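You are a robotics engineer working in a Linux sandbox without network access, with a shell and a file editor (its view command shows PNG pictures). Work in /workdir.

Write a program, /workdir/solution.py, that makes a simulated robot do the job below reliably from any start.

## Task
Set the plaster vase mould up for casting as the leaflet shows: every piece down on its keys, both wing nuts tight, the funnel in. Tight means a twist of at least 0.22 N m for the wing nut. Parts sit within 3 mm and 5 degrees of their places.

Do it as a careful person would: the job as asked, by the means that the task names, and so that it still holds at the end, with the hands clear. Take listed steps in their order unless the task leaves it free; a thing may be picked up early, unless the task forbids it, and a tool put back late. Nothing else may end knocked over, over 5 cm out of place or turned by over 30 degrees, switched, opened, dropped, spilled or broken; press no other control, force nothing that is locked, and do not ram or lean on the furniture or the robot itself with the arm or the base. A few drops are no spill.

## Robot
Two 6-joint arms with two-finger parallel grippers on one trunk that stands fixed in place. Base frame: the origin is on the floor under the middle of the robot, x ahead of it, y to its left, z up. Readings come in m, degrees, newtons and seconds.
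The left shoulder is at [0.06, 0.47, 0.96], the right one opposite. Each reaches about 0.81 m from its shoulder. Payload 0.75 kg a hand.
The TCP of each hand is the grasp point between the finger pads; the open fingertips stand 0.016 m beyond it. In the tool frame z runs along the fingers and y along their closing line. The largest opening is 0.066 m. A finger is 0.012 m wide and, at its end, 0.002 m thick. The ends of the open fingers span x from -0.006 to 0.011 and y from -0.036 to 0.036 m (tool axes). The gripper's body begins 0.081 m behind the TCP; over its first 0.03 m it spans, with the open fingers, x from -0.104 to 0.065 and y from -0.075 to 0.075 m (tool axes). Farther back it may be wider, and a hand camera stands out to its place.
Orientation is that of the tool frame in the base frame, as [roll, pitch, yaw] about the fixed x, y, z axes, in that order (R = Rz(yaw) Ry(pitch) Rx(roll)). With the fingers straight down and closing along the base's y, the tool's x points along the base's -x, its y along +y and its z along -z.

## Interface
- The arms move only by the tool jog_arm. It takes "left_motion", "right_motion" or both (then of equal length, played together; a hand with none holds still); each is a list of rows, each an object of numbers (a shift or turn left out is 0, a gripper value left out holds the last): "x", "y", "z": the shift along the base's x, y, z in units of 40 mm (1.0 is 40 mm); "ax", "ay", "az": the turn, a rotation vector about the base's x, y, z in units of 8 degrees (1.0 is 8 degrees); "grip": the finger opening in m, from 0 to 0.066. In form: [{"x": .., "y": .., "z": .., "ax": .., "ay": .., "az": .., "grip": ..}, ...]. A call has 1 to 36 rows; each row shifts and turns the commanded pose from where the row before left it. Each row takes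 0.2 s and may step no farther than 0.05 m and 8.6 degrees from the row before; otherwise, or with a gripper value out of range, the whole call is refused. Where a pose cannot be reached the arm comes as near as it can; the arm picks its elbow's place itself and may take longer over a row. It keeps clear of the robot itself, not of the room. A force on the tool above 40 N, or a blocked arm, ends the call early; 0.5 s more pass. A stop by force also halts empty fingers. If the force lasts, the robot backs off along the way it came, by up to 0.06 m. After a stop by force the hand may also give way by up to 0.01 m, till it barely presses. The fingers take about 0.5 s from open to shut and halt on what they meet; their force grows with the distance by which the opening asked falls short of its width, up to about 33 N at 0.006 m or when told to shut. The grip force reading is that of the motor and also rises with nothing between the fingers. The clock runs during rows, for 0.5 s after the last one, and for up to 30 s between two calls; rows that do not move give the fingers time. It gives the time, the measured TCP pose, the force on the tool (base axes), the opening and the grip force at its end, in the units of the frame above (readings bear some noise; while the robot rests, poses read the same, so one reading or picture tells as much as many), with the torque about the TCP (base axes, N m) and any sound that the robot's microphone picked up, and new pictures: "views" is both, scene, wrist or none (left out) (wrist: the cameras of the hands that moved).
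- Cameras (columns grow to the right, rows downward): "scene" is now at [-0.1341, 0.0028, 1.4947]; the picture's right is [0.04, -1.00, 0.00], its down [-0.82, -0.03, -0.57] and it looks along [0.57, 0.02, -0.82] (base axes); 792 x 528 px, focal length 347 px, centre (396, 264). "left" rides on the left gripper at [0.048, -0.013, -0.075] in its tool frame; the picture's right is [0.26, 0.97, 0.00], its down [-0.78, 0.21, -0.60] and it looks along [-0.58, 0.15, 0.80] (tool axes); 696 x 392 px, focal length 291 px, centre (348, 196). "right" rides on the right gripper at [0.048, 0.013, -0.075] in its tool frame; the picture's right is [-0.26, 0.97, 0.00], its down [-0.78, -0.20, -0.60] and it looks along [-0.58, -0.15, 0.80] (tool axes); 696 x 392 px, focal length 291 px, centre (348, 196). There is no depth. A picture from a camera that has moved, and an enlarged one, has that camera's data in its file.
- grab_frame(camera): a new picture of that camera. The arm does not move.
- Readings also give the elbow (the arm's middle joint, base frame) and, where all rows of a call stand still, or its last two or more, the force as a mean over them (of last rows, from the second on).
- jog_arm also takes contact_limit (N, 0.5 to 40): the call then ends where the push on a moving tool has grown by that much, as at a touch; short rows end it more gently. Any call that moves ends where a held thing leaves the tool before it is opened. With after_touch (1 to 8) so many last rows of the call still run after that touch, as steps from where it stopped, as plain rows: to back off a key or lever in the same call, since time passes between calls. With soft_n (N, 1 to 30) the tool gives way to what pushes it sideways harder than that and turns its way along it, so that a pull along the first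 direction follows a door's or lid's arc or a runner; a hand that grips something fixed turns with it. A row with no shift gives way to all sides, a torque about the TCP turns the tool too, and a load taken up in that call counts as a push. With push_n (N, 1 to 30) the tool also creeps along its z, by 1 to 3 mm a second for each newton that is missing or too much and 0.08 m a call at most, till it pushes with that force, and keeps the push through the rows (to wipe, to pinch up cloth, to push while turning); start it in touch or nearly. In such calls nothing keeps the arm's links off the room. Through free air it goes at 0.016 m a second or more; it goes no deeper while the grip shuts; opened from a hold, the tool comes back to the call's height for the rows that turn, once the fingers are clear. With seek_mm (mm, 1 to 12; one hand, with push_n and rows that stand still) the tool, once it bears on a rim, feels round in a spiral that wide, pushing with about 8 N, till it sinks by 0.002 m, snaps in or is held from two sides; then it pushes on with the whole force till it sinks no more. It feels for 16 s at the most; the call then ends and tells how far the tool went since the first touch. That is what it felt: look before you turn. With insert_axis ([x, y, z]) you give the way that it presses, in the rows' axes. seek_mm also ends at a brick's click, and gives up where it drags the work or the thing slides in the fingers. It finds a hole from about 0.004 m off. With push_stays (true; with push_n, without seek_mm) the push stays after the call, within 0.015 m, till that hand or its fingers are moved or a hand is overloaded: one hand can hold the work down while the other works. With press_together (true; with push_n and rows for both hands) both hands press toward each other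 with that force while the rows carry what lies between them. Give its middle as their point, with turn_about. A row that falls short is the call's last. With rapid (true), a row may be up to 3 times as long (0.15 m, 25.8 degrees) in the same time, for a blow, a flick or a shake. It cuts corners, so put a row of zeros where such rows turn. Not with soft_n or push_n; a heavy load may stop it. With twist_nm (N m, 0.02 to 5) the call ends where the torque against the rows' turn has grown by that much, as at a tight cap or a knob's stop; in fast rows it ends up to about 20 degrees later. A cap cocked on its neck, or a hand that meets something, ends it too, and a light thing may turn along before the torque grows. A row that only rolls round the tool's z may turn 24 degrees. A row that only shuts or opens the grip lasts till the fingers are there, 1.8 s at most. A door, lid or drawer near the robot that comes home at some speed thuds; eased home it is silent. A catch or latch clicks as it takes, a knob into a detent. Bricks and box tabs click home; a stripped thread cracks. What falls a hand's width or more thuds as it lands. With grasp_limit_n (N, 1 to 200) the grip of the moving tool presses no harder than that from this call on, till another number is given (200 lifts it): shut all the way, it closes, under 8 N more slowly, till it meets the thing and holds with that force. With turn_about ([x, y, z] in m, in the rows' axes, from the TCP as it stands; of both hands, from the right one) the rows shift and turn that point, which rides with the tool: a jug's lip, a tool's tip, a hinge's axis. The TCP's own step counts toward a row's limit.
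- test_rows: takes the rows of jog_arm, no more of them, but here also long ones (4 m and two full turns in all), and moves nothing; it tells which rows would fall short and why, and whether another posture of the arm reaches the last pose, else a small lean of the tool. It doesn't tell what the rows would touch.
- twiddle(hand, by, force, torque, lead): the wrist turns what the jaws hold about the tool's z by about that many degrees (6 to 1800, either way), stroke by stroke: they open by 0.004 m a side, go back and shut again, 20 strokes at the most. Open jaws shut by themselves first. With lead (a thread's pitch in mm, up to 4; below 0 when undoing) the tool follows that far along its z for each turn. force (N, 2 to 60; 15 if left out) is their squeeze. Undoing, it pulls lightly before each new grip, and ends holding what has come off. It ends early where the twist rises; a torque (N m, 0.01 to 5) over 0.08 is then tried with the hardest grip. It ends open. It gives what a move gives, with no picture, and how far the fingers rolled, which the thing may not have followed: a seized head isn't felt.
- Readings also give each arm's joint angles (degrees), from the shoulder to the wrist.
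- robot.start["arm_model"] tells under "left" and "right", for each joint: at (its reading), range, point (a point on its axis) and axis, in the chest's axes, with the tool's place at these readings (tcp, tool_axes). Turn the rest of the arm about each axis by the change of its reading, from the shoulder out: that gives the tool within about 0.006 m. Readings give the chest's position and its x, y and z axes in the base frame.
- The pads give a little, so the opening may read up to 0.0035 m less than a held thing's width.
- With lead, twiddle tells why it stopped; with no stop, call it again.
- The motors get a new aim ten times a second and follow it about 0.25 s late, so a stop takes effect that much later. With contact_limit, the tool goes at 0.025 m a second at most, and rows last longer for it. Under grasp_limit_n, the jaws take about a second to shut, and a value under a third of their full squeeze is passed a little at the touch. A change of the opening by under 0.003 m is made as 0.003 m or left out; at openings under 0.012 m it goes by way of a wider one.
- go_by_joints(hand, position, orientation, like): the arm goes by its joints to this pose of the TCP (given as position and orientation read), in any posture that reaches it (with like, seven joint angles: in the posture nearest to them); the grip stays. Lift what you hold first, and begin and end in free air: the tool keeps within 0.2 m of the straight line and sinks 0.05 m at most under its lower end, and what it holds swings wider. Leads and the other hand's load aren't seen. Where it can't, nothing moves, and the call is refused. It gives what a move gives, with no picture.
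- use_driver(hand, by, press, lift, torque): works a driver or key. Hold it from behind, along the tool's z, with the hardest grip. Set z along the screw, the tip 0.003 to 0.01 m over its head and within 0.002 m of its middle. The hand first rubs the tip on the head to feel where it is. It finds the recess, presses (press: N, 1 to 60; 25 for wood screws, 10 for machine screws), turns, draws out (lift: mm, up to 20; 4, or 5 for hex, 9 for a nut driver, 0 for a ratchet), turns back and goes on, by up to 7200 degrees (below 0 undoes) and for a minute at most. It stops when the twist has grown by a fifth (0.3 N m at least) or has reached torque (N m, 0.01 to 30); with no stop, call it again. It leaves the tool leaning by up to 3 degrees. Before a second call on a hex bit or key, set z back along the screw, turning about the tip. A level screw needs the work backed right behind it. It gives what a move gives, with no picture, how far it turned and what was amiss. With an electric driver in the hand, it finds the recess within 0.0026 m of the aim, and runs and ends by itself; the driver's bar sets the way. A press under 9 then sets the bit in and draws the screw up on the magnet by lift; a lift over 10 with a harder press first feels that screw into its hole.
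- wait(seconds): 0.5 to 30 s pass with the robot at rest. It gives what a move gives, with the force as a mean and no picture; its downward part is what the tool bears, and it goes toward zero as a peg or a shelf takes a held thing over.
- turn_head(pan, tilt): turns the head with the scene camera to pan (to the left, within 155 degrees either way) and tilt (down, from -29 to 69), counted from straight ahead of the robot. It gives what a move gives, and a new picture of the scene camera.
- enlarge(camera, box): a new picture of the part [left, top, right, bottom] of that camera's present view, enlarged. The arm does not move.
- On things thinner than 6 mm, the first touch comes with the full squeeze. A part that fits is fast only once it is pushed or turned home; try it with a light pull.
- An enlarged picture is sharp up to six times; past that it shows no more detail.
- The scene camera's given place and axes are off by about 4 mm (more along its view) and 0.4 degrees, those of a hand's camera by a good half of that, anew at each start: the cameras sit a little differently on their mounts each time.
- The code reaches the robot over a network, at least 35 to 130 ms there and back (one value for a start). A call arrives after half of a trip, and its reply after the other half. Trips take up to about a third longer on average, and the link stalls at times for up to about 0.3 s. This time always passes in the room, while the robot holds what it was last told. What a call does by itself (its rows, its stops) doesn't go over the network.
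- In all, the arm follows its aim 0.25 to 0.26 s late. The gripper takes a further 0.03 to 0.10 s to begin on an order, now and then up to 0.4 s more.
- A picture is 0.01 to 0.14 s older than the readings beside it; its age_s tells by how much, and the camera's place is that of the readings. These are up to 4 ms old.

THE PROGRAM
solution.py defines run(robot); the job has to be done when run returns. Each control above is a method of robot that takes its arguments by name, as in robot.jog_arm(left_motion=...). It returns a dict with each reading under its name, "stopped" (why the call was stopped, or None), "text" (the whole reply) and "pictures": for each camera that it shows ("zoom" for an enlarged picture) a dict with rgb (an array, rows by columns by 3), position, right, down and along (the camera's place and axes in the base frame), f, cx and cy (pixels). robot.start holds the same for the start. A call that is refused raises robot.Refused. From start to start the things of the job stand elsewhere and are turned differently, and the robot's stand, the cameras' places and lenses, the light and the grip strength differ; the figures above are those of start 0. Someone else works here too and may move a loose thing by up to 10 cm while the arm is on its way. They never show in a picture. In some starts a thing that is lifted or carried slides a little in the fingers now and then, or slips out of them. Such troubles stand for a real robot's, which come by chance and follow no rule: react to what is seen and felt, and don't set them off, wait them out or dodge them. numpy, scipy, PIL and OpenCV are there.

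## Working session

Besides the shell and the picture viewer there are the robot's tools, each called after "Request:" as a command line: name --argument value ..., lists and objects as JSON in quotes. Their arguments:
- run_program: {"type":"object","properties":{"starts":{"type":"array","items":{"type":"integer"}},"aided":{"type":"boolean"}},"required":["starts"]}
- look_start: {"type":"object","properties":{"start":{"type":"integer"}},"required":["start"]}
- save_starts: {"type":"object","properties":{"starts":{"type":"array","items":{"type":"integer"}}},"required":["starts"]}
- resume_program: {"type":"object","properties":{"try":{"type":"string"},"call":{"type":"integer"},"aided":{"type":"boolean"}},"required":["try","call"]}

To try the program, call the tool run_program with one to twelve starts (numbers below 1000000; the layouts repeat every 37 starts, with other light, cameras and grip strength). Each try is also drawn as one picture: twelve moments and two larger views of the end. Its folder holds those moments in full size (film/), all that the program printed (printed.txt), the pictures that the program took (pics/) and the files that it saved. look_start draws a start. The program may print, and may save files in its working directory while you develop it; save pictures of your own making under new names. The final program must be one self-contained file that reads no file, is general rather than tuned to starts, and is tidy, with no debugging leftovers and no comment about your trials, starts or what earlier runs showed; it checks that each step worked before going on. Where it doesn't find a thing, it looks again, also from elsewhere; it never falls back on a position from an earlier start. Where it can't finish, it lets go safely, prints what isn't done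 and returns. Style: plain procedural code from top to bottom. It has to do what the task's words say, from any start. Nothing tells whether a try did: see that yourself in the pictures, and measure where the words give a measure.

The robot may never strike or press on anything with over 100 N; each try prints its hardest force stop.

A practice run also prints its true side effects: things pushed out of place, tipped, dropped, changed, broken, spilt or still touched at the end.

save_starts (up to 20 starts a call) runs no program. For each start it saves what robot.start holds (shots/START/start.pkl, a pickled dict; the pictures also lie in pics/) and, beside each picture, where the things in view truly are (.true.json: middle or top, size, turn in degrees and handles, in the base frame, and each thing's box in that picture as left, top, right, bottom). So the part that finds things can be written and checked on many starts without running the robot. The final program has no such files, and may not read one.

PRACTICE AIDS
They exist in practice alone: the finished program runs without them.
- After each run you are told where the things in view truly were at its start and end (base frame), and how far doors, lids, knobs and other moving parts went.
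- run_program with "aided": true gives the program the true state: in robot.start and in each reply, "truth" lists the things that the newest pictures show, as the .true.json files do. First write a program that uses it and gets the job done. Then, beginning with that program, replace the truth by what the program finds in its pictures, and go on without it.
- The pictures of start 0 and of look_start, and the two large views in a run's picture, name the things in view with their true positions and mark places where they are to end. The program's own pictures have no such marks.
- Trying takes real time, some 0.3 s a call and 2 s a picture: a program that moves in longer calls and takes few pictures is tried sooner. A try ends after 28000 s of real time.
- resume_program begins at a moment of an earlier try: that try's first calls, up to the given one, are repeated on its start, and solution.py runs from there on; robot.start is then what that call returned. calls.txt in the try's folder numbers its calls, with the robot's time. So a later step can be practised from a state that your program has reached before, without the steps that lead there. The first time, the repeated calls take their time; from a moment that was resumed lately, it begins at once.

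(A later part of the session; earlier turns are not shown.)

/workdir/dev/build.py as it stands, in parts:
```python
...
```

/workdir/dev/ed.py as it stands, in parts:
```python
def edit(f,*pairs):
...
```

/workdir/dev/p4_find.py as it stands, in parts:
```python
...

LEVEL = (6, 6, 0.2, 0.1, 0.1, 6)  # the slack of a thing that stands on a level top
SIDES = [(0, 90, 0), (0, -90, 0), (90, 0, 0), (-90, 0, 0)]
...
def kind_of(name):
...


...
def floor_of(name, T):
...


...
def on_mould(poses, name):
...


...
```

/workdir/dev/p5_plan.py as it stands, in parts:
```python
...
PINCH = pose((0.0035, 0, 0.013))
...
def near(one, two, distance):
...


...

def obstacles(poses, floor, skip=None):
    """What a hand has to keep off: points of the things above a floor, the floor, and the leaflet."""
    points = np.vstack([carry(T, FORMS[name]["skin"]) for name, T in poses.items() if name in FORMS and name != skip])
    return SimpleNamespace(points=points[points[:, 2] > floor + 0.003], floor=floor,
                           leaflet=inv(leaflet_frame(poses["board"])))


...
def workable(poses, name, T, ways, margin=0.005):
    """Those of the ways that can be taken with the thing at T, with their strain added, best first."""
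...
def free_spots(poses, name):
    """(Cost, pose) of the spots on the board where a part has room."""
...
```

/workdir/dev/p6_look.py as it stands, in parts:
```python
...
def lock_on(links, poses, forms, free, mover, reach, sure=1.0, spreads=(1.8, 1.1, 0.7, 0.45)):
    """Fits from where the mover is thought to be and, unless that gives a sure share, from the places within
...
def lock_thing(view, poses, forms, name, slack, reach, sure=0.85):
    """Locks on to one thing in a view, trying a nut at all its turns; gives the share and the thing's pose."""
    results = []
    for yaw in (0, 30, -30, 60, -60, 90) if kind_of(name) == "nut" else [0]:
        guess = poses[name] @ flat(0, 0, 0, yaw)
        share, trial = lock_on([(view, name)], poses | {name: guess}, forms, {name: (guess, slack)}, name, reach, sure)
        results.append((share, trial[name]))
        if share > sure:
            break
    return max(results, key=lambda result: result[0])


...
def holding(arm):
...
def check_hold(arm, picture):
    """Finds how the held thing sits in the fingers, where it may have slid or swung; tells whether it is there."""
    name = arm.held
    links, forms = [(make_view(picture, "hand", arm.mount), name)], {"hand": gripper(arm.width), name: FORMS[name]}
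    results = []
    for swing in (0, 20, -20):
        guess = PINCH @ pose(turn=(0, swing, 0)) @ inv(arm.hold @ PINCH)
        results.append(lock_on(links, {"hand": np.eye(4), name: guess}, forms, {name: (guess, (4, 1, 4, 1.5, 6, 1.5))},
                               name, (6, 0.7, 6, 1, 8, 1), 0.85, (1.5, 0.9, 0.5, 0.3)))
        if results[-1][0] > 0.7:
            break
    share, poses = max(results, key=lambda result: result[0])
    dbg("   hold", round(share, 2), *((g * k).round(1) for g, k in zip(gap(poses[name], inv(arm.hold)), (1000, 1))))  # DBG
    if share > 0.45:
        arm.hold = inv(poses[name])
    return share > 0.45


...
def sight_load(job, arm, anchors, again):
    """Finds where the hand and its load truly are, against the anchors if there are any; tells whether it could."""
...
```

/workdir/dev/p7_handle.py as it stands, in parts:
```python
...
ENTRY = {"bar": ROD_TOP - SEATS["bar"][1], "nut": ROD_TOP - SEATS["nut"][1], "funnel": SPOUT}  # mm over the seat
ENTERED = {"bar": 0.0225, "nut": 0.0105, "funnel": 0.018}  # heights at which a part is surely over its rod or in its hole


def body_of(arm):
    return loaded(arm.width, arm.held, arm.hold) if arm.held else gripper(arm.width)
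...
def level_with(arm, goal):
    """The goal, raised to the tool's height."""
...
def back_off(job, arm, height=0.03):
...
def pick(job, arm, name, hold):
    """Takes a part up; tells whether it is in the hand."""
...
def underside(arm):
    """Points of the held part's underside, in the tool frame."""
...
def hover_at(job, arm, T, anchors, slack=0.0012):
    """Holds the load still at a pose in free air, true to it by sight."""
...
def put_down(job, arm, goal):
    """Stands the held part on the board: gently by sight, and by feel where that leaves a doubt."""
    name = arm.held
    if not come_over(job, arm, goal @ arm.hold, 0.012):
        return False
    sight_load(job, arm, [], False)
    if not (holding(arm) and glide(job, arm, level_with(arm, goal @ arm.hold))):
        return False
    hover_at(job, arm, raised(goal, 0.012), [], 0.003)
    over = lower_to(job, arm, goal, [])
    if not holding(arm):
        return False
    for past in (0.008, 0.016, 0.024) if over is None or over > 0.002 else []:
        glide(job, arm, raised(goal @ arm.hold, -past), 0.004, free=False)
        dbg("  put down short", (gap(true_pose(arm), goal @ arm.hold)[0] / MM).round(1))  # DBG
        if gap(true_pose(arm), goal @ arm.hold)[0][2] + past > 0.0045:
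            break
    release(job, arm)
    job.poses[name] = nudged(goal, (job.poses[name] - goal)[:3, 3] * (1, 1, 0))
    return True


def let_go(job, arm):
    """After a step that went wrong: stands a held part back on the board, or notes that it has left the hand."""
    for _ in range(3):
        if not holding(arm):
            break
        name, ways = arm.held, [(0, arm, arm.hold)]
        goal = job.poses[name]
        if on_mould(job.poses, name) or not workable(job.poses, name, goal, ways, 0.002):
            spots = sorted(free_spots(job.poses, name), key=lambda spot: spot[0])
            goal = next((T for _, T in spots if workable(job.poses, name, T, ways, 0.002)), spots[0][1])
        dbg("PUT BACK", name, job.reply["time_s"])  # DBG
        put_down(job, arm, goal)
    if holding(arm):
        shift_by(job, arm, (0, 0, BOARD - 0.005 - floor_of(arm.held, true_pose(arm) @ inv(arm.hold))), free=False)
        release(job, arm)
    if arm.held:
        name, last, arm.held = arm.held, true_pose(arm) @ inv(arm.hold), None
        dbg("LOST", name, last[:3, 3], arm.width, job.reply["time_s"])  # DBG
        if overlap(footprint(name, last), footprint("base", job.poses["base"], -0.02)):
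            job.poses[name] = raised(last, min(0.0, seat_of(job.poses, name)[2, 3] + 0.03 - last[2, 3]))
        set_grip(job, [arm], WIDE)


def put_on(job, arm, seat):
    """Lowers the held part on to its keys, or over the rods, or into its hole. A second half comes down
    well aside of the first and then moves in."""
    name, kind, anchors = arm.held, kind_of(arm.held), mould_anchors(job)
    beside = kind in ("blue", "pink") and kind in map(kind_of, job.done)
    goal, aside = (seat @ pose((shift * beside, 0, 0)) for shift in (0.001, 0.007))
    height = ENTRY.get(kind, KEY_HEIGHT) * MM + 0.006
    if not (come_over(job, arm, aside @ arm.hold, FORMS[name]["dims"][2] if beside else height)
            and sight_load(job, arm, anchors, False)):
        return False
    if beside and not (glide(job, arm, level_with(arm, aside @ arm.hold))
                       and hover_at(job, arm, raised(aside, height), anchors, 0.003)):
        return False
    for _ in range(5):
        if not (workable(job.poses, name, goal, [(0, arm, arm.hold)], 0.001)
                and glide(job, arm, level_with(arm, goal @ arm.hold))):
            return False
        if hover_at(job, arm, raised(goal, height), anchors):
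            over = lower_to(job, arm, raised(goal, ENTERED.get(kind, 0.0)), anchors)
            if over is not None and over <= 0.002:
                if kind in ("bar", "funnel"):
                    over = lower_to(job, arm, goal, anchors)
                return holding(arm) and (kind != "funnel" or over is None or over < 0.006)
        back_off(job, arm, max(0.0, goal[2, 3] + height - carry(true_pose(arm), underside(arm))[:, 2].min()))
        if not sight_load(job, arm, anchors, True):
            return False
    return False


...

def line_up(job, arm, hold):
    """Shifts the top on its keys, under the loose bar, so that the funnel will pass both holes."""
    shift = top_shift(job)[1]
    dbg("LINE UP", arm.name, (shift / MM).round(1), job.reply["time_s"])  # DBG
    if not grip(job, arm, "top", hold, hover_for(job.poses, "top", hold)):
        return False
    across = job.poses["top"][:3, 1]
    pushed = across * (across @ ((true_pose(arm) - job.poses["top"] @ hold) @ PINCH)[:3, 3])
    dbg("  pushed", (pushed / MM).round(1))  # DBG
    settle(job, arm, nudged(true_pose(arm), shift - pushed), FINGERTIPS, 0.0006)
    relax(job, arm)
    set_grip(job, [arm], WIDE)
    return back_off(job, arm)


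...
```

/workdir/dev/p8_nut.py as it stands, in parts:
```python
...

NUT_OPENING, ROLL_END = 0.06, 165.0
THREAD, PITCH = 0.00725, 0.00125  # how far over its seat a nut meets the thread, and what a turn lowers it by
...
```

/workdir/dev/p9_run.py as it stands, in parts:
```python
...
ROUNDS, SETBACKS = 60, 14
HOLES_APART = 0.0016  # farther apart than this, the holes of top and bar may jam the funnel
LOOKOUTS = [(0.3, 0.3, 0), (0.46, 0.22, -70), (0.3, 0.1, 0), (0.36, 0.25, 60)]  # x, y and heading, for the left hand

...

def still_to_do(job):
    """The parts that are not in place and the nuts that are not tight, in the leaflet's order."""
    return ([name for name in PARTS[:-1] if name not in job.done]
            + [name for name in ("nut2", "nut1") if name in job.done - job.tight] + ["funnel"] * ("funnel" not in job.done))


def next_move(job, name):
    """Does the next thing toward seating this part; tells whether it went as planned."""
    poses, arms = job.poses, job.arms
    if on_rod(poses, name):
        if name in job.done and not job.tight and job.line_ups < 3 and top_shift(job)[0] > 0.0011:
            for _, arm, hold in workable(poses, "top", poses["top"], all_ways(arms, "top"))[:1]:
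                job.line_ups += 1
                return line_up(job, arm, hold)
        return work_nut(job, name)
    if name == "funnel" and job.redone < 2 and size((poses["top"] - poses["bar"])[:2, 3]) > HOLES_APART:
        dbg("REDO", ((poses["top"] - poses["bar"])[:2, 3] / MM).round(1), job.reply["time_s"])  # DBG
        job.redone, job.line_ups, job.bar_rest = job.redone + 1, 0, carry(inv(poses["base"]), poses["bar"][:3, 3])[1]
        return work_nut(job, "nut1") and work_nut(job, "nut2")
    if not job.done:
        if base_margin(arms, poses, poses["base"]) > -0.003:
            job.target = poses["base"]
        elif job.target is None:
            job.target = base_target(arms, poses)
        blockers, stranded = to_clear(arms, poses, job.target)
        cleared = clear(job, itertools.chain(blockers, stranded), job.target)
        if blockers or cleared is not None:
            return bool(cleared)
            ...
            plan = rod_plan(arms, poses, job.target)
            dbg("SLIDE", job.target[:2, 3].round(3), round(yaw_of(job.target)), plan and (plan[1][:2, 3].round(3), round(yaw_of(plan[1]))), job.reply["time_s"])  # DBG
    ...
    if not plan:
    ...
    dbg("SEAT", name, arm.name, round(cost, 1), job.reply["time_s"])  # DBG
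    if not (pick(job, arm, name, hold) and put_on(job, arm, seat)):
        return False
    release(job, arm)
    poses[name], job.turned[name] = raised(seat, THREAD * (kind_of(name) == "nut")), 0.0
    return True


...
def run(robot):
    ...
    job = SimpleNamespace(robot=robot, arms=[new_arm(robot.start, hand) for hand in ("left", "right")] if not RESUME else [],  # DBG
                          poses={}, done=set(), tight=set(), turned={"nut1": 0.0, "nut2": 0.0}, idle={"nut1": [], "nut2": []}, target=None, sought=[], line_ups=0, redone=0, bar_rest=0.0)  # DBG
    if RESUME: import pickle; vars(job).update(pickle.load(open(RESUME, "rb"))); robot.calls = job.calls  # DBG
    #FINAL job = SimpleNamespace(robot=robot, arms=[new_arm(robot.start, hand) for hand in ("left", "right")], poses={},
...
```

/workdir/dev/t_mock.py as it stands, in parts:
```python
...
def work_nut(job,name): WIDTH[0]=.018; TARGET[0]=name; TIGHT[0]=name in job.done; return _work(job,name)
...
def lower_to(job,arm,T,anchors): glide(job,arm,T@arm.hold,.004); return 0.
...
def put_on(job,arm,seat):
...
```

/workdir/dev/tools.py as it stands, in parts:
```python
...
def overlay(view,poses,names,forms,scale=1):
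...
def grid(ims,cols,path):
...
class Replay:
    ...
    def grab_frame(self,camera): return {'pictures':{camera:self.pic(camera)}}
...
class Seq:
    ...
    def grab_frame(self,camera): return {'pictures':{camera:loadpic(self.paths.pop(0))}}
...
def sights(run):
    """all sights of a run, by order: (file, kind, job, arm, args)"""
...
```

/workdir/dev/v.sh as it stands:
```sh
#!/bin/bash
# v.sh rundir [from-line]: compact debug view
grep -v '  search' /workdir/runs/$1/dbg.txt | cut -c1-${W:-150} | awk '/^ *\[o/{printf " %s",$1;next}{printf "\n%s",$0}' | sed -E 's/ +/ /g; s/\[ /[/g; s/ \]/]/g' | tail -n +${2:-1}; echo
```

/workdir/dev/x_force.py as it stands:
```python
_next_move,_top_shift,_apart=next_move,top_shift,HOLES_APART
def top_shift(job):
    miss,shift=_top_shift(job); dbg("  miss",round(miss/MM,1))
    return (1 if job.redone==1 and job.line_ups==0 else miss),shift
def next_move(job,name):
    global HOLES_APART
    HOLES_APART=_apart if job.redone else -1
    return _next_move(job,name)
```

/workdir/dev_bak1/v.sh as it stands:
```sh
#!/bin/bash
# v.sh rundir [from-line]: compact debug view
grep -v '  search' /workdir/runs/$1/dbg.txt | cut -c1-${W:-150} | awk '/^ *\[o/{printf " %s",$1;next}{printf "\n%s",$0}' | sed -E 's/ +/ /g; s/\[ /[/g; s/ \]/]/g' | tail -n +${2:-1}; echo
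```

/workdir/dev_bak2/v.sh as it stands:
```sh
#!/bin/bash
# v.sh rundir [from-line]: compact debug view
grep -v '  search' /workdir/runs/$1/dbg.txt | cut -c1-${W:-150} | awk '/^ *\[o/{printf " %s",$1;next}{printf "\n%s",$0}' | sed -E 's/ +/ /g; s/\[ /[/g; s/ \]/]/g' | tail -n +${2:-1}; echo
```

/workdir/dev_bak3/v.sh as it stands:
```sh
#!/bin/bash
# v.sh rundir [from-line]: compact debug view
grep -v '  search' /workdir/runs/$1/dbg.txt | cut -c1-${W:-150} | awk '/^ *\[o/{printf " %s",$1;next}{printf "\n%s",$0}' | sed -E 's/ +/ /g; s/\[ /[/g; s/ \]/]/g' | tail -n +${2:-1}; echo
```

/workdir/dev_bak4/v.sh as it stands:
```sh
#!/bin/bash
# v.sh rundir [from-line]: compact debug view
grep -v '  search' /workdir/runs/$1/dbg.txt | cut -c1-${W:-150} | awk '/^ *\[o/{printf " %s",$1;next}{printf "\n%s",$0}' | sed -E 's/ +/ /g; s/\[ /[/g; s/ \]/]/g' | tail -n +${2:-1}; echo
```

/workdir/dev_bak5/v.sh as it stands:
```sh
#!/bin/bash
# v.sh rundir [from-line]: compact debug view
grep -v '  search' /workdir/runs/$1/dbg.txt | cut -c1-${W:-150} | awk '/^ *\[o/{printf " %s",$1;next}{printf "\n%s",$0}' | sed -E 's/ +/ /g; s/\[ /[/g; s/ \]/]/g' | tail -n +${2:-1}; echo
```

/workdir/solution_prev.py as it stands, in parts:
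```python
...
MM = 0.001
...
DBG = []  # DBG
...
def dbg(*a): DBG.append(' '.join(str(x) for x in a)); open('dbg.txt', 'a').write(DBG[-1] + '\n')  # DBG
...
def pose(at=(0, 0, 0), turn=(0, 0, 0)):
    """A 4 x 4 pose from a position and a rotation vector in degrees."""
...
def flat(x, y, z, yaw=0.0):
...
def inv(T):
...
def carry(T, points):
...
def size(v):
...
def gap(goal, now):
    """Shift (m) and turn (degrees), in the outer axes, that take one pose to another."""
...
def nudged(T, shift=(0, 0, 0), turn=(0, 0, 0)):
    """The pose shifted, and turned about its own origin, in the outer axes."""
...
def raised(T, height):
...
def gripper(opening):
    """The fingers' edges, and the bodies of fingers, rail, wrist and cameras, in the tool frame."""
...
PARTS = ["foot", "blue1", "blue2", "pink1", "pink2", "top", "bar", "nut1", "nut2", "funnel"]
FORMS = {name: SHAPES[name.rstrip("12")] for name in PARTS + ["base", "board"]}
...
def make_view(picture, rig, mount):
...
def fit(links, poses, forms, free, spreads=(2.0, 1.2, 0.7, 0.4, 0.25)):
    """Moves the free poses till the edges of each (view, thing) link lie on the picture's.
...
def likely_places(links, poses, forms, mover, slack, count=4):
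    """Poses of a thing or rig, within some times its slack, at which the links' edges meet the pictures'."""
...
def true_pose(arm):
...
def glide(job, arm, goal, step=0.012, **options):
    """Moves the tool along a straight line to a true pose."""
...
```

```bash
cd /workdir/dev; cat > /tmp/c.py <<'E'
exec(open('/workdir/dev/tools.py').read())
ims=[]
for f,kind,job,arm,args in sights('025_start119'):
    if f[:4] in('s090','s097'):
        pic=job.robot.grab_frame(arm.name)['pictures'][arm.name]; name=arm.held
        v=make_view(pic,'hand',arm.mount); links,forms=[(v,name)],{'hand':gripper(arm.width),name:FORMS[name]}
        guess=inv(arm.hold); P={'hand':np.eye(4),name:guess}; free={name:(guess,(4,1,4,1.5,6,1.5))}
        ims.append(overlay(v,P,[name],forms,3)[150:750,800:1300])
        for k,st in enumerate([guess]+likely_places(links,P,forms,name,(6,.7,6,1,8,1))):
            T=P|{name:st}; s=fit(links,T,forms,free,(1.5,.9,.5,.3)); print(f,s,*((g*k).round(1) for g,k in zip(gap(T[name],guess),(1000,1))))
            if k==0: ims.append(overlay(v,T,[name],forms,3)[150:750,800:1300])
grid(ims,4,'/tmp/a.png')
E
python3 /tmp/c.py; grep -h "   hold" /workdir/runs/02[35]_start*/dbg.txt | awk '{printf "%.2f\n", int($2*20)/20}' | sort | uniq -c
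```

```text
s090_475.pkl [(0.616, 250)] [-0.1 -0.1  0. ] [-0.8  2.1 -0.5]
s090_475.pkl [(0.625, 240)] [ 0.  -0.  -0.3] [-0.4  2.1 -1.2]
s097_512.pkl [(0.5884615384615385, 260)] [-0.4 -0.3  0.2] [-0.8 -1.3  2. ]
s097_512.pkl [(0.6068702290076335, 262)] [-0.4 -0.3 -0.2] [-1.  -2.5  2.5]
      8 0.70
     37 0.75
    111 0.80
    303 0.85
    766 0.90
     71 0.95
```

View /tmp/a.png

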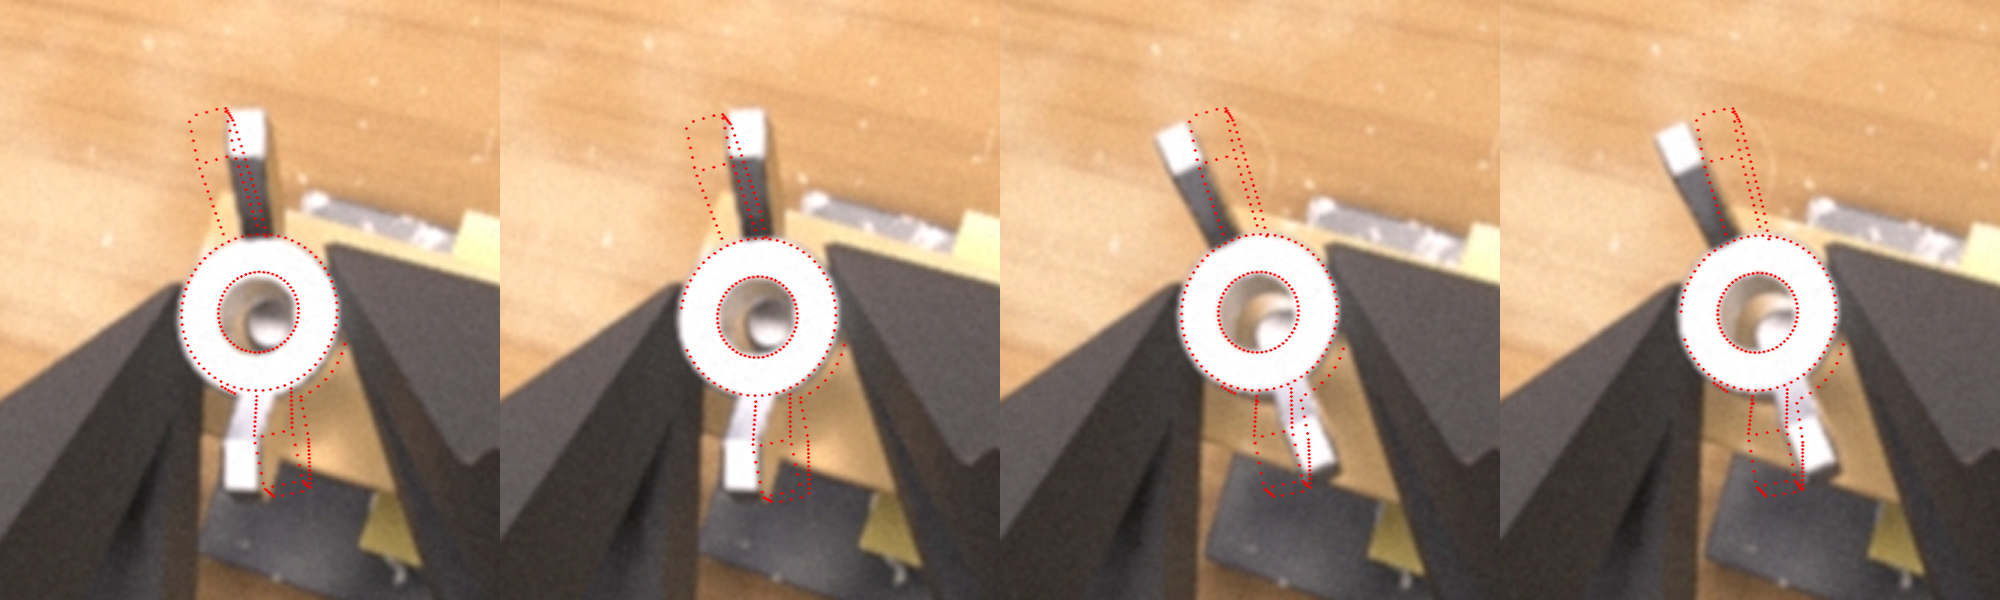

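```bash
cd /workdir; cp -r dev dev_bak6; cd dev; cat ed.py; cat > _e.py <<'E'
from ed import edit
edit('p4_find.py',("LEVEL = (6, 6, 0.2, 0.1, 0.1, 6)","LEVEL = (6, 6, 0.002, 0.002, 0.002, 6)"))
edit('p5_plan.py',
(('def obstacles(','    return SimpleNamespace(points='),'''def obstacles(poses, floor, skip=None):
    """What a hand has to keep off: points of the things above a floor, the floor, and the leaflet.
    The room under the bar's ends can't be reached from above, so it counts as taken."""
    points = np.vstack([carry(raised(T, -drop), FORMS[name]["skin"]) for name, T in poses.items()
                        if name in FORMS and name != skip for drop in ((0, 0.04, 0.08) if name == "bar" else [0])])
'''))
edit('p6_look.py',
(('    results = []\n    for swing in','    share, poses = max(results'),'''    spins = (0, 11, -11, 22, -22) if kind_of(name) == "nut" else [0]
    results = []
    for swing, spin in itertools.product((0, 20, -20), spins):
        guess = PINCH @ pose(turn=(0, swing, 0)) @ inv(arm.hold @ PINCH) @ flat(0, 0, 0, spin)
        results.append(lock_on(links, {"hand": np.eye(4), name: guess}, forms, {name: (guess, (4, 1, 4, 1.5, 6, 1.5))},
                               name, (6, 0.7, 6, 1, 8, 1), 0.85, (1.5, 0.9, 0.5, 0.3)))
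        if max(share for share, _ in results) > (0.7 if spin == spins[-1] else 0.84):
            break
'''),
('where it may have slid or swung;','where it may have slid, swung or spun;'))
edit('p7_handle.py',
('''    hover_at(job, arm, raised(goal, 0.012), [], 0.003)
''','''    hover_at(job, arm, raised(goal, 0.012), [], 0.003)
    if not near(true_pose(arm), goal @ arm.hold, 0.03):
        back_off(job, arm)
        return False
'''),
(('def let_go(','    if holding(arm):\n        shift_by'),'''def stand_back(job, arm, skip):
    """Stands the held part where it came from, or on a free spot past so many; tipped, if it has swung
    too far in the fingers to be set down level."""
    name, pinch = arm.held, arm.hold @ PINCH
    spots = [T for _, T in sorted(free_spots(job.poses, name), key=lambda spot: spot[0])]
    spots = [job.poses[name]] * (not on_mould(job.poses, name)) + spots
    for tip, spot in itertools.product((0, 15, -15, 30, -30), spots[skip:]):
        goal = spot @ pinch @ pose(turn=(0, tip, 0)) @ inv(pinch)
        goal = raised(goal, floor_of(name, spot) - floor_of(name, goal))
        if workable(job.poses, name, goal, [(0, arm, arm.hold)], 0.003):
            dbg("PUT BACK", name, tip, goal[:2, 3].round(3), job.reply["time_s"])  # DBG
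            if put_down(job, arm, goal):
                job.poses[name] = nudged(spot, (job.poses[name] - goal)[:3, 3])
            return


def let_go(job, arm):
    """After a step that went wrong: stands a held part back on the board, or notes that it has left the hand."""
    for skip in (0, 20, 40):
        if holding(arm):
            stand_back(job, arm, skip)
'''),
(('    for _ in range(5):\n        if not (workable(job.poses, name, goal','def top_shift'),'''    aim, drift = goal, np.zeros(3)
    for radius, angle in GROPING:
        if not (workable(job.poses, name, aim, [(0, arm, arm.hold)], 0.001)
                and glide(job, arm, level_with(arm, aim @ arm.hold))):
            return False
        if hover_at(job, arm, raised(aim, height), anchors):
            over = lower_to(job, arm, raised(aim, ENTERED.get(kind, 0.0)), anchors)
            if over is not None and over <= 0.002:
                if kind in ("bar", "funnel"):
                    over = lower_to(job, arm, goal, anchors)
                jammed = kind == "funnel" and over is not None and over > 0.006
                job.jams += jammed
                return holding(arm) and not (jammed and job.jams == JAMS)
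        drift += (true_pose(arm) @ inv(arm.hold) - aim)[:3, 3] * (1, 1, 0)
        aim = nudged(goal, -radius * MM * carry(flat(0, 0, 0, angle), drift) / (size(drift) + 1e-9))
        back_off(job, arm, max(0.0, goal[2, 3] + height - carry(true_pose(arm), underside(arm))[:, 2].min()))
        if not sight_load(job, arm, anchors, True):
            return False
    return False


'''),
('''well aside of the first and then moves in."""''','''well aside of the first and then moves in. A funnel that jams is let go of, as it may then drop in by itself."""'''),
(('def top_shift','def line_up'),'''def top_shift(job):
    """How far the top's hole is from the bar's, as that will lie under tight nuts, and the shift that closes the gap.
    Work on the nuts draws the bar toward the robot; lengthwise it rides along with the top, as far as its play goes."""
    base = job.poses["base"] @ flat(0, 0, 0, 180 * (job.poses["base"][0, 1] < 0))
    top, bar = (carry(inv(base), job.poses[name][:3, 3]) for name in ("top", "bar"))
    lengthwise, across = np.clip(2 * bar[0] - top[0], min(bar[0], -MM), max(bar[0], MM)), min(bar[1], 0.0)
    return size((bar[0] - top[0], across - top[1])), base[:3, :2] @ (lengthwise - top[0], across - top[1])


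'''),
('''is surely over its rod or in its hole
''','''is surely over its rod or in its hole
GROPING = [(0.6, 0), (1.3, 0), (1.3, 144), (1.3, 288), (1.3, 72), (1.3, 216), (2, 0), (0, 0)]  # next aims: mm, degrees
JAMS = 2  # after so many jams of the funnel, the nuts are slackened to let it line the holes up
'''))
edit('p8_nut.py',("NUT_OPENING, ROLL_END = 0.06,","NUT_OPENING, ROLL_END = 0.055,"))
edit('p9_run.py',
("HOLES_APART = 0.0016  # farther apart than this, the holes of top and bar may jam the funnel\n","HOLES_APART = 0.0012  # farther apart than this, the holes of top and bar may jam the funnel\n"),
(('def still_to_do','def next_move'),'''def still_to_do(job):
    """The parts that are not in place and the nuts that are not tight, in the leaflet's order.
    Nuts that were slackened for a jamming funnel wait for it."""
    slack, funnel = [name for name in ("nut2", "nut1") if name in job.done - job.tight], ["funnel"] * ("funnel" not in job.done)
    return [name for name in PARTS[:-1] if name not in job.done] + (funnel + slack if job.jams >= JAMS else slack + funnel)


'''),
("job.line_ups < 3 and top_shift(job)[0] > 0.0011:","job.line_ups < 2 and not job.jams and top_shift(job)[0] > HOLES_APART:"),
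(('    if name == "funnel" and job.redone','    if not job.done:'),'''    if name == "funnel" and job.jams >= JAMS and job.tight:
        dbg("REDO", ((poses["top"] - poses["bar"])[:2, 3] / MM).round(1), job.reply["time_s"])  # DBG
        return work_nut(job, min(job.tight))
'''),
('''    if not (pick(job, arm, name, hold) and put_on(job, arm, seat)):
        return False
''','''    if not pick(job, arm, name, hold):
        return False
    if not put_on(job, arm, seat):
        arm.shunned.append((name, hold))
        return False
'''),
("line_ups=0, redone=0, bar_rest=0.0)  # DBG","line_ups=0, jams=0)  # DBG"),
("line_ups=0, redone=0, bar_rest=0.0)\n","line_ups=0, jams=0)\n"))
E
python3 _e.py && python3 build.py; cat x_force.py; cat t_mock.py
```

```text
def edit(f,*pairs):
    s=open(f).read()
    for a,b in pairs:
        if isinstance(a,tuple):
            i=s.index(a[0]); j=s.index(a[1],i) if a[1] else len(s); s=s[:i]+b+s[j:]
        else:
            assert s.count(a)==1,(f,a,s.count(a)); s=s.replace(a,b)
    open(f,'w').write(s)
2071 lines


_next_move,_top_shift,_apart=next_move,top_shift,HOLES_APART
def top_shift(job):
    miss,shift=_top_shift(job); dbg("  miss",round(miss/MM,1))
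    return (1 if job.redone==1 and job.line_ups==0 else miss),shift
def next_move(job,name):
    global HOLES_APART
    HOLES_APART=_apart if job.redone else -1
    return _next_move(job,name)
"""t_mock.py N..: runs the whole program on an ideal arm with stubbed sight, to catch exceptions, limits and collisions"""
__name__='x'; exec(open('/workdir/dev/t_plan.py').read())
import tempfile; os.chdir(tempfile.mkdtemp())
PLAY=PLAY*0
class Refused(Exception): pass
class Mock:
    Refused=Refused
    def __init__(self,s):
        self.start=pickle.load(open(f'/workdir/shots/{s%12}/start.pkl','rb')); self.r={k:v for k,v in self.start.items() if k!='pictures'}
        self.arms={h:new_arm(self.start,h) for h in('left','right')}; self.cmd={h:read_pose(self.start,h) for h in self.arms}
        self.q={h:np.array(self.start[h+'_joint angles'])[JOINTS] for h in self.arms}; self.t=0; self.bad=[]; self.twist=0
    def put(self,h):
        a=self.arms[h]; q=self.q[h]=solve_joints(a,self.cmd[h],self.q[h],False); T=forward(a,q)[0]
        if size(gap(T,self.cmd[h])[0])>.002 or np.any(q<a.limits[:,0]) or np.any(q>a.limits[:,1]): self.bad.append((STEP[0],h,q.round().tolist()))
        q=q-SAG; T=forward(a,q)[0]; job=JOB[0]
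        self.n=getattr(self,'n',0)+1
        if job and 'base' in job.poses and self.n%4==0:
            arm=job.arms[h=='right']; c=min(clearance(arm,nudged(T,*arm.error),gripper(arm.width),obstacles({k:v for k,v in job.poses.items()},BOARD-.012,arm.held or TARGET[0] if TARGET[0]!='base' else None)))
            if c<0 and TARGET[0]!='base': self.bad.append((STEP[0],h,'hit',round(c*1000)))
        self.r[h+'_position']=T[:3,3].tolist(); self.r[h+'_orientation']=Rotation.from_matrix(T[:3,:3]).as_euler('xyz',degrees=True).tolist(); self.r[h+'_joint angles']=np.insert(q,2,0).tolist()
    def jog_arm(self,views=None,left_motion=None,right_motion=None,**o):
        for h,rows in(('left',left_motion),('right',right_motion)):
            for row in rows or []:
                d=np.array([row[k] for k in 'xyz'])*.04; t=np.array([row['a'+k] for k in 'xyz'])*8
                assert size(d)<=.05 and size(t)<=8.6 and len(rows)<=36
                self.cmd[h]=nudged(self.cmd[h],d,t); self.put(h)
                if 'grip' in row: assert 0<=row['grip']<=.066; self.r[h+'_width']=row['grip'] or WIDTH[0]
            self.t+=.2*len(rows or [])
            self.r[h+'_moment']=[0,0,.5 if TIGHT[0] else .04]
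        self.t+=.5; return self.r|{'stopped':None,'text':'','time_s':round(self.t)}
    def go_by_joints(self,hand,position,orientation):
        self.cmd[hand]=read_pose({'a_position':position,'a_orientation':orientation},'a'); self.put(hand); return self.r|{'stopped':None,'text':'','time_s':round(self.t)}
JOB=[None]; WIDTH=[0]; TARGET=[None]; TIGHT=[0]; STEP=['']
def find_board(job): job.poses.update(LAY); JOB[0]=job; return True
def survey(job): TARGET[0]=None; return []
def find_mount(job,arm): arm.mount=arm.told_mount
def checkpoint(job,tag): STEP[0]=tag[:12]
def sight_thing(job,arm,name,again): return True
def sight_load(job,arm,anchors,again): return True
_reach=reach_for
def reach_for(job,arm,name,hold,hover): WIDTH[0]=.007 if name=='base' else width_at(name,hold); TARGET[0]=name; return _reach(job,arm,name,hold,hover)
_work=work_nut
def work_nut(job,name): WIDTH[0]=.018; TARGET[0]=name; TIGHT[0]=name in job.done; return _work(job,name)
if os.environ.get("X"): exec(open("/workdir/dev/"+os.environ["X"]).read())
def lower_to(job,arm,T,anchors): glide(job,arm,T@arm.hold,.004); return 0.
_put=put_on
def put_on(job,arm,seat):
    if arm.held=='nut1': job.poses['top']=nudged(job.poses['top'],(.0015,0,0))
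    return _put(job,arm,seat)
STOP0=STOP
for s in map(int,sys.argv[1:]):
    STOP=STOP0; LAY=layout(s); JOB[0]=None; m=Mock(s); DBG.clear(); t0=time.time(); print('==',s); run(m)
    print(round(time.time()-t0),'s',[d[:75] if not d.startswith('TOPPLE ') else d[:12] for d in DBG if d[0] not in ' C' and (os.environ.get('X') or not d.startswith(('SEAT','FERRY')))]); seen={}
    for b in m.bad: seen.setdefault(b[:2]+(b[2]=='hit',),[]).append(b[2:])
    for k,v in seen.items(): print('  BAD',k,len(v),min(v,key=lambda x:x[-1]) if k[2] else v[len(v)//2])
```

```bash
cd /workdir/dev; cat > x_force.py <<'E'


_next_move=next_move
def next_move(job,name):
    if name=='funnel' and job.jams<JAMS: job.jams=JAMS
    return _next_move(job,name)
E
(X=x_force.py timeout 500 python3 t_mock.py 3 > /tmp/m1.txt 2>&1 &); timeout 500 python3 t_mock.py 8 > /tmp/m2.txt 2>&1; sleep 20; cat /tmp/m1.txt /tmp/m2.txt; grep -n "CALL.*funnel" /workdir/runs/025_start116/dbg.txt | head -4; head -5 /workdir/runs/025_start116/calls.txt; ls /workdir/runs | tail -14
```

```text
== 3
The mould is set up.
setbacks 0 rounds 23 t 1121
53 s ['FERRY blue1 left 0.2 [0.325 0.259] [0. 0. 1.] 32', 'FERRY bar right 1.5 [ 0.385 -0.161] [0. 0. 1.] 70', 'SLIDE [0.39 0.02] 45 (array([0.39, 0.02]), 45) 115', 'SEAT foot left 3.3 183', 'SEAT blue1 left 0.2 228', 'SEAT blue2 left 0.1 268', 'SEAT pink1 left 0.4 316', 'SEAT pink2 left 0.2 360', 'SEAT top right 0.3 401', 'SEAT bar right 0.3 441', 'SEAT nut1 right 5.0 482', 'SEAT nut2 right 0.3 675', 'LINE UP left [-2.2 -0.7  0. ] 862', 'LINE UP left [-2.2 -0.7  0. ] 890', 'REDO [1.5 0. ] 964', 'REDO [1.5 0. ] 995', 'SEAT funnel right 1.0 1027']
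== 8
The mould is set up.
setbacks 0 rounds 19 t 995
47 s ['SLIDE [0.4 0. ] 96 (array([0.4, 0. ]), 96) 115', 'LINE UP left [-1.5  0.2  0. ] 853', 'LINE UP left [-1.5  0.2  0. ] 880']
593:CALL 687 ['funnel'] missing [] 1243.7
747:CALL 869 ['funnel'] missing [] 1524.2
899:CALL 1053 ['funnel'] missing [] 1807.9
956:CALL 1099 ['funnel'] missing [] 1882.3
1 5.8 s jog_arm
2 6.6 s go_by_joints
3 12.0 s jog_arm
4 12.9 s go_by_joints
5 14.2 s turn_head
024_start84
024_start85
025_start111
025_start112
025_start113
025_start114
025_start115
025_start116
025_start117
025_start118
025_start119
025_start120
025_start121
025_start122
```

```bash
cd /workdir/dev; python3 build.py resume=025_start116/state_687 x_force.py
```

```text
2077 lines
```

Request:
resume_program --try "025_start116" --call 687 --aided true

```text
start 116: the program ran to its end; ended at 1481 s after 169 calls; force stops 0; side effects: none; picture: runs/026_start116/film.png
truly, at the start (base frame, m): mould clamp base middle [0.434, 0.064, 0.834], turned -90.0 degrees; white mould foot middle [0.307, 0.375, 0.772], turned 85.0 degrees; blue mould half middle [0.428, 0.26, 0.781], turned -90.0 degrees; blue mould half middle [0.527, 0.36, 0.781], turned 0.0 degrees; pink mould half middle [0.528, 0.261, 0.781], turned 90.0 degrees; pink mould half middle [0.427, 0.36, 0.781], turned 0.0 degrees; yellow mould top middle [0.441, -0.217, 0.768], turned 172.0 degrees; wooden clamp bar middle [0.298, 0.108, 0.766], turned -95.0 degrees; green slip funnel middle [0.426, -0.087, 0.786], turned 31.0 degrees; wing nut middle [0.523, -0.074, 0.77], turned 145.0 degrees; wing nut middle [0.337, -0.057, 0.77], turned 149.0 degrees; mould ware board middle [0.428, 0.08, 0.763], turned -90.0 degrees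; mould leaflet middle [0.721, 0.099, 0.883], turned -88.0 degrees
truly, at the end (base frame, m): mould clamp base middle [0.365, 0.096, 0.834], turned -90.0 degrees; white mould foot middle [0.366, 0.095, 0.786], turned 90.0 degrees; blue mould half middle [0.366, 0.067, 0.813], turned -90.0 degrees; blue mould half middle [0.366, 0.123, 0.813], turned 90.0 degrees; pink mould half middle [0.366, 0.067, 0.849], turned -90.0 degrees; pink mould half middle [0.367, 0.123, 0.849], turned 90.0 degrees; yellow mould top middle [0.366, 0.096, 0.872], turned -90.0 degrees; wooden clamp bar middle [0.366, 0.096, 0.886], turned -90.0 degrees; green slip funnel middle [0.366, 0.096, 0.894], turned 51.0 degrees; wing nut middle [0.365, 0.02, 0.902], turned -177.0 degrees; wing nut middle [0.365, 0.172, 0.902], turned 76.0 degrees
The mould is set up.
setbacks 0 rounds 5 t 1480.8
```

```bash
cd /workdir/dev; W=230 ./v.sh 026_start116 | grep -E "CALL|REDO|SLACK|STROKE|lower|firm|mould|SEAT|STOP|SOUND" | sed -E 's/\[o[0-9]+\]//; s/\[\(\[.*//' | cut -c1-200
```

```text
 firm top:0.97[-0.4 0.1] bar:0.96[-1.9 -0.6]
 mould nut1 0.93 1 [-0.6 -0.4 -0.6] [0.1 -0.9 -78.]
 mould nut2 0.94 1 [-0.2 0.1 -0.8] [0.2 -1.3 -21.5] 
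CALL 691 ['funnel'] missing [] 1244.1
REDO [1.5 0.7] 1244.1
 SLACKEN nut1 -114 65 0.0168
 firm top:1.00[-0.3 0.2] bar:0.96[-1.8 -0.5]
 mould nut1 0.91 1 [-1. -0.3 0.1] [0.1 -0.3 72.9]
 mould nut2 0.94 1 [-0.2 0.2 -1.] [0.1 -1.4 -21.5] 
CALL 714 ['funnel'] missing [] 1283.3
REDO [1.5 0.7] 1283.3
 SLACKEN nut2 -68 111 0.0168
 firm top:0.99[-0.4 0.1] bar:0.98[-1.9 -0.6]
 mould nut1 0.91 1 [-0.9 -0.3 -0.1] [-0.2 -0.6 72.8]
 mould nut2 0.94 1 [-0.8 0.2 -0.2] [0.1 -0.6 124.8] 
CALL 735 ['funnel'] missing [] 1317.8
SEAT funnel right 2.3 1317.8
 lower over 6.5 [2. 1.3 6.3] [0.1 -0.3 0.1]
 lower over -3.7 [-0.3 -0.1 -4.1] [-0.8 0.1 0.3]
 lower over 2.7 [0.8 1.2 2.7] [-0.1 0.1 0.3]
 lower over 0.3 [0.7 1.2 0.2] [-0.3 0.1 0.2]
 firm top:0.99[-0.3 0.1] bar:0.97[-0.6 0.5]
 mould nut1 0.91 1 [-0.8 -0.3 -0.] [-0.1 -0.7 72.9]
 mould nut2 0.94 1 [-0.6 0.1 -0.3] [0.1 -0.5 124.8]
 mould funnel 0.95 1 [0.6 0.3 -0.2] [0.1 -0.3 -60.] 
CALL 782 ['nut2'] missing [] 1383.5
 STROKE h 0.1 seen 1.0 w 0.0172 0.0168 turn 173 q6 -94.0 idle 0.05 M [0.01 -0.01 0.01 -0. 0.02 0.04 0.05 0.08 0.1 0.22 0.28 0.33] 
 firm top:0.99[-0.1 0.2] bar:0.95[-0.4 0.7]
 mould nut1 0.88 1 [-0.6 -0.4 -0.] [-0. -0.3 73.]
 mould nut2 0.94 1 [-0.5 0. -0.5] [0.2 -1. -14.1] 
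CALL 813 ['nut1'] missing [] 1422.2
 STROKE h 0.4 seen 0.0 w 0.0172 0.0172 turn 178 q6 -141.0 idle 0.05 M [0.04 0.03 0.03 0.02 0.04 0.09 0.06 0.12 0.13 0.19 0.18 0.18 0.16 0.25] 
 STROKE h -0.1 seen -0.3 w 0.0172 0.0175 turn 53 q6 20.0 idle 0.05 M [0.05 0.08 0.3 0.36] 
 firm top:0.99[-0.1 0.2] bar:0.96[-0.5 0.6]
 mould nut1 0.92 1 [-0.1 -0.4 -0.8] [-0.1 -1.3 -87.5]
 mould nut2 0.94 1 [-0.4 -0.1 -0.1] [0. -1.2 -14.1] 
CALL 856 [] missing [] 1480.8
```

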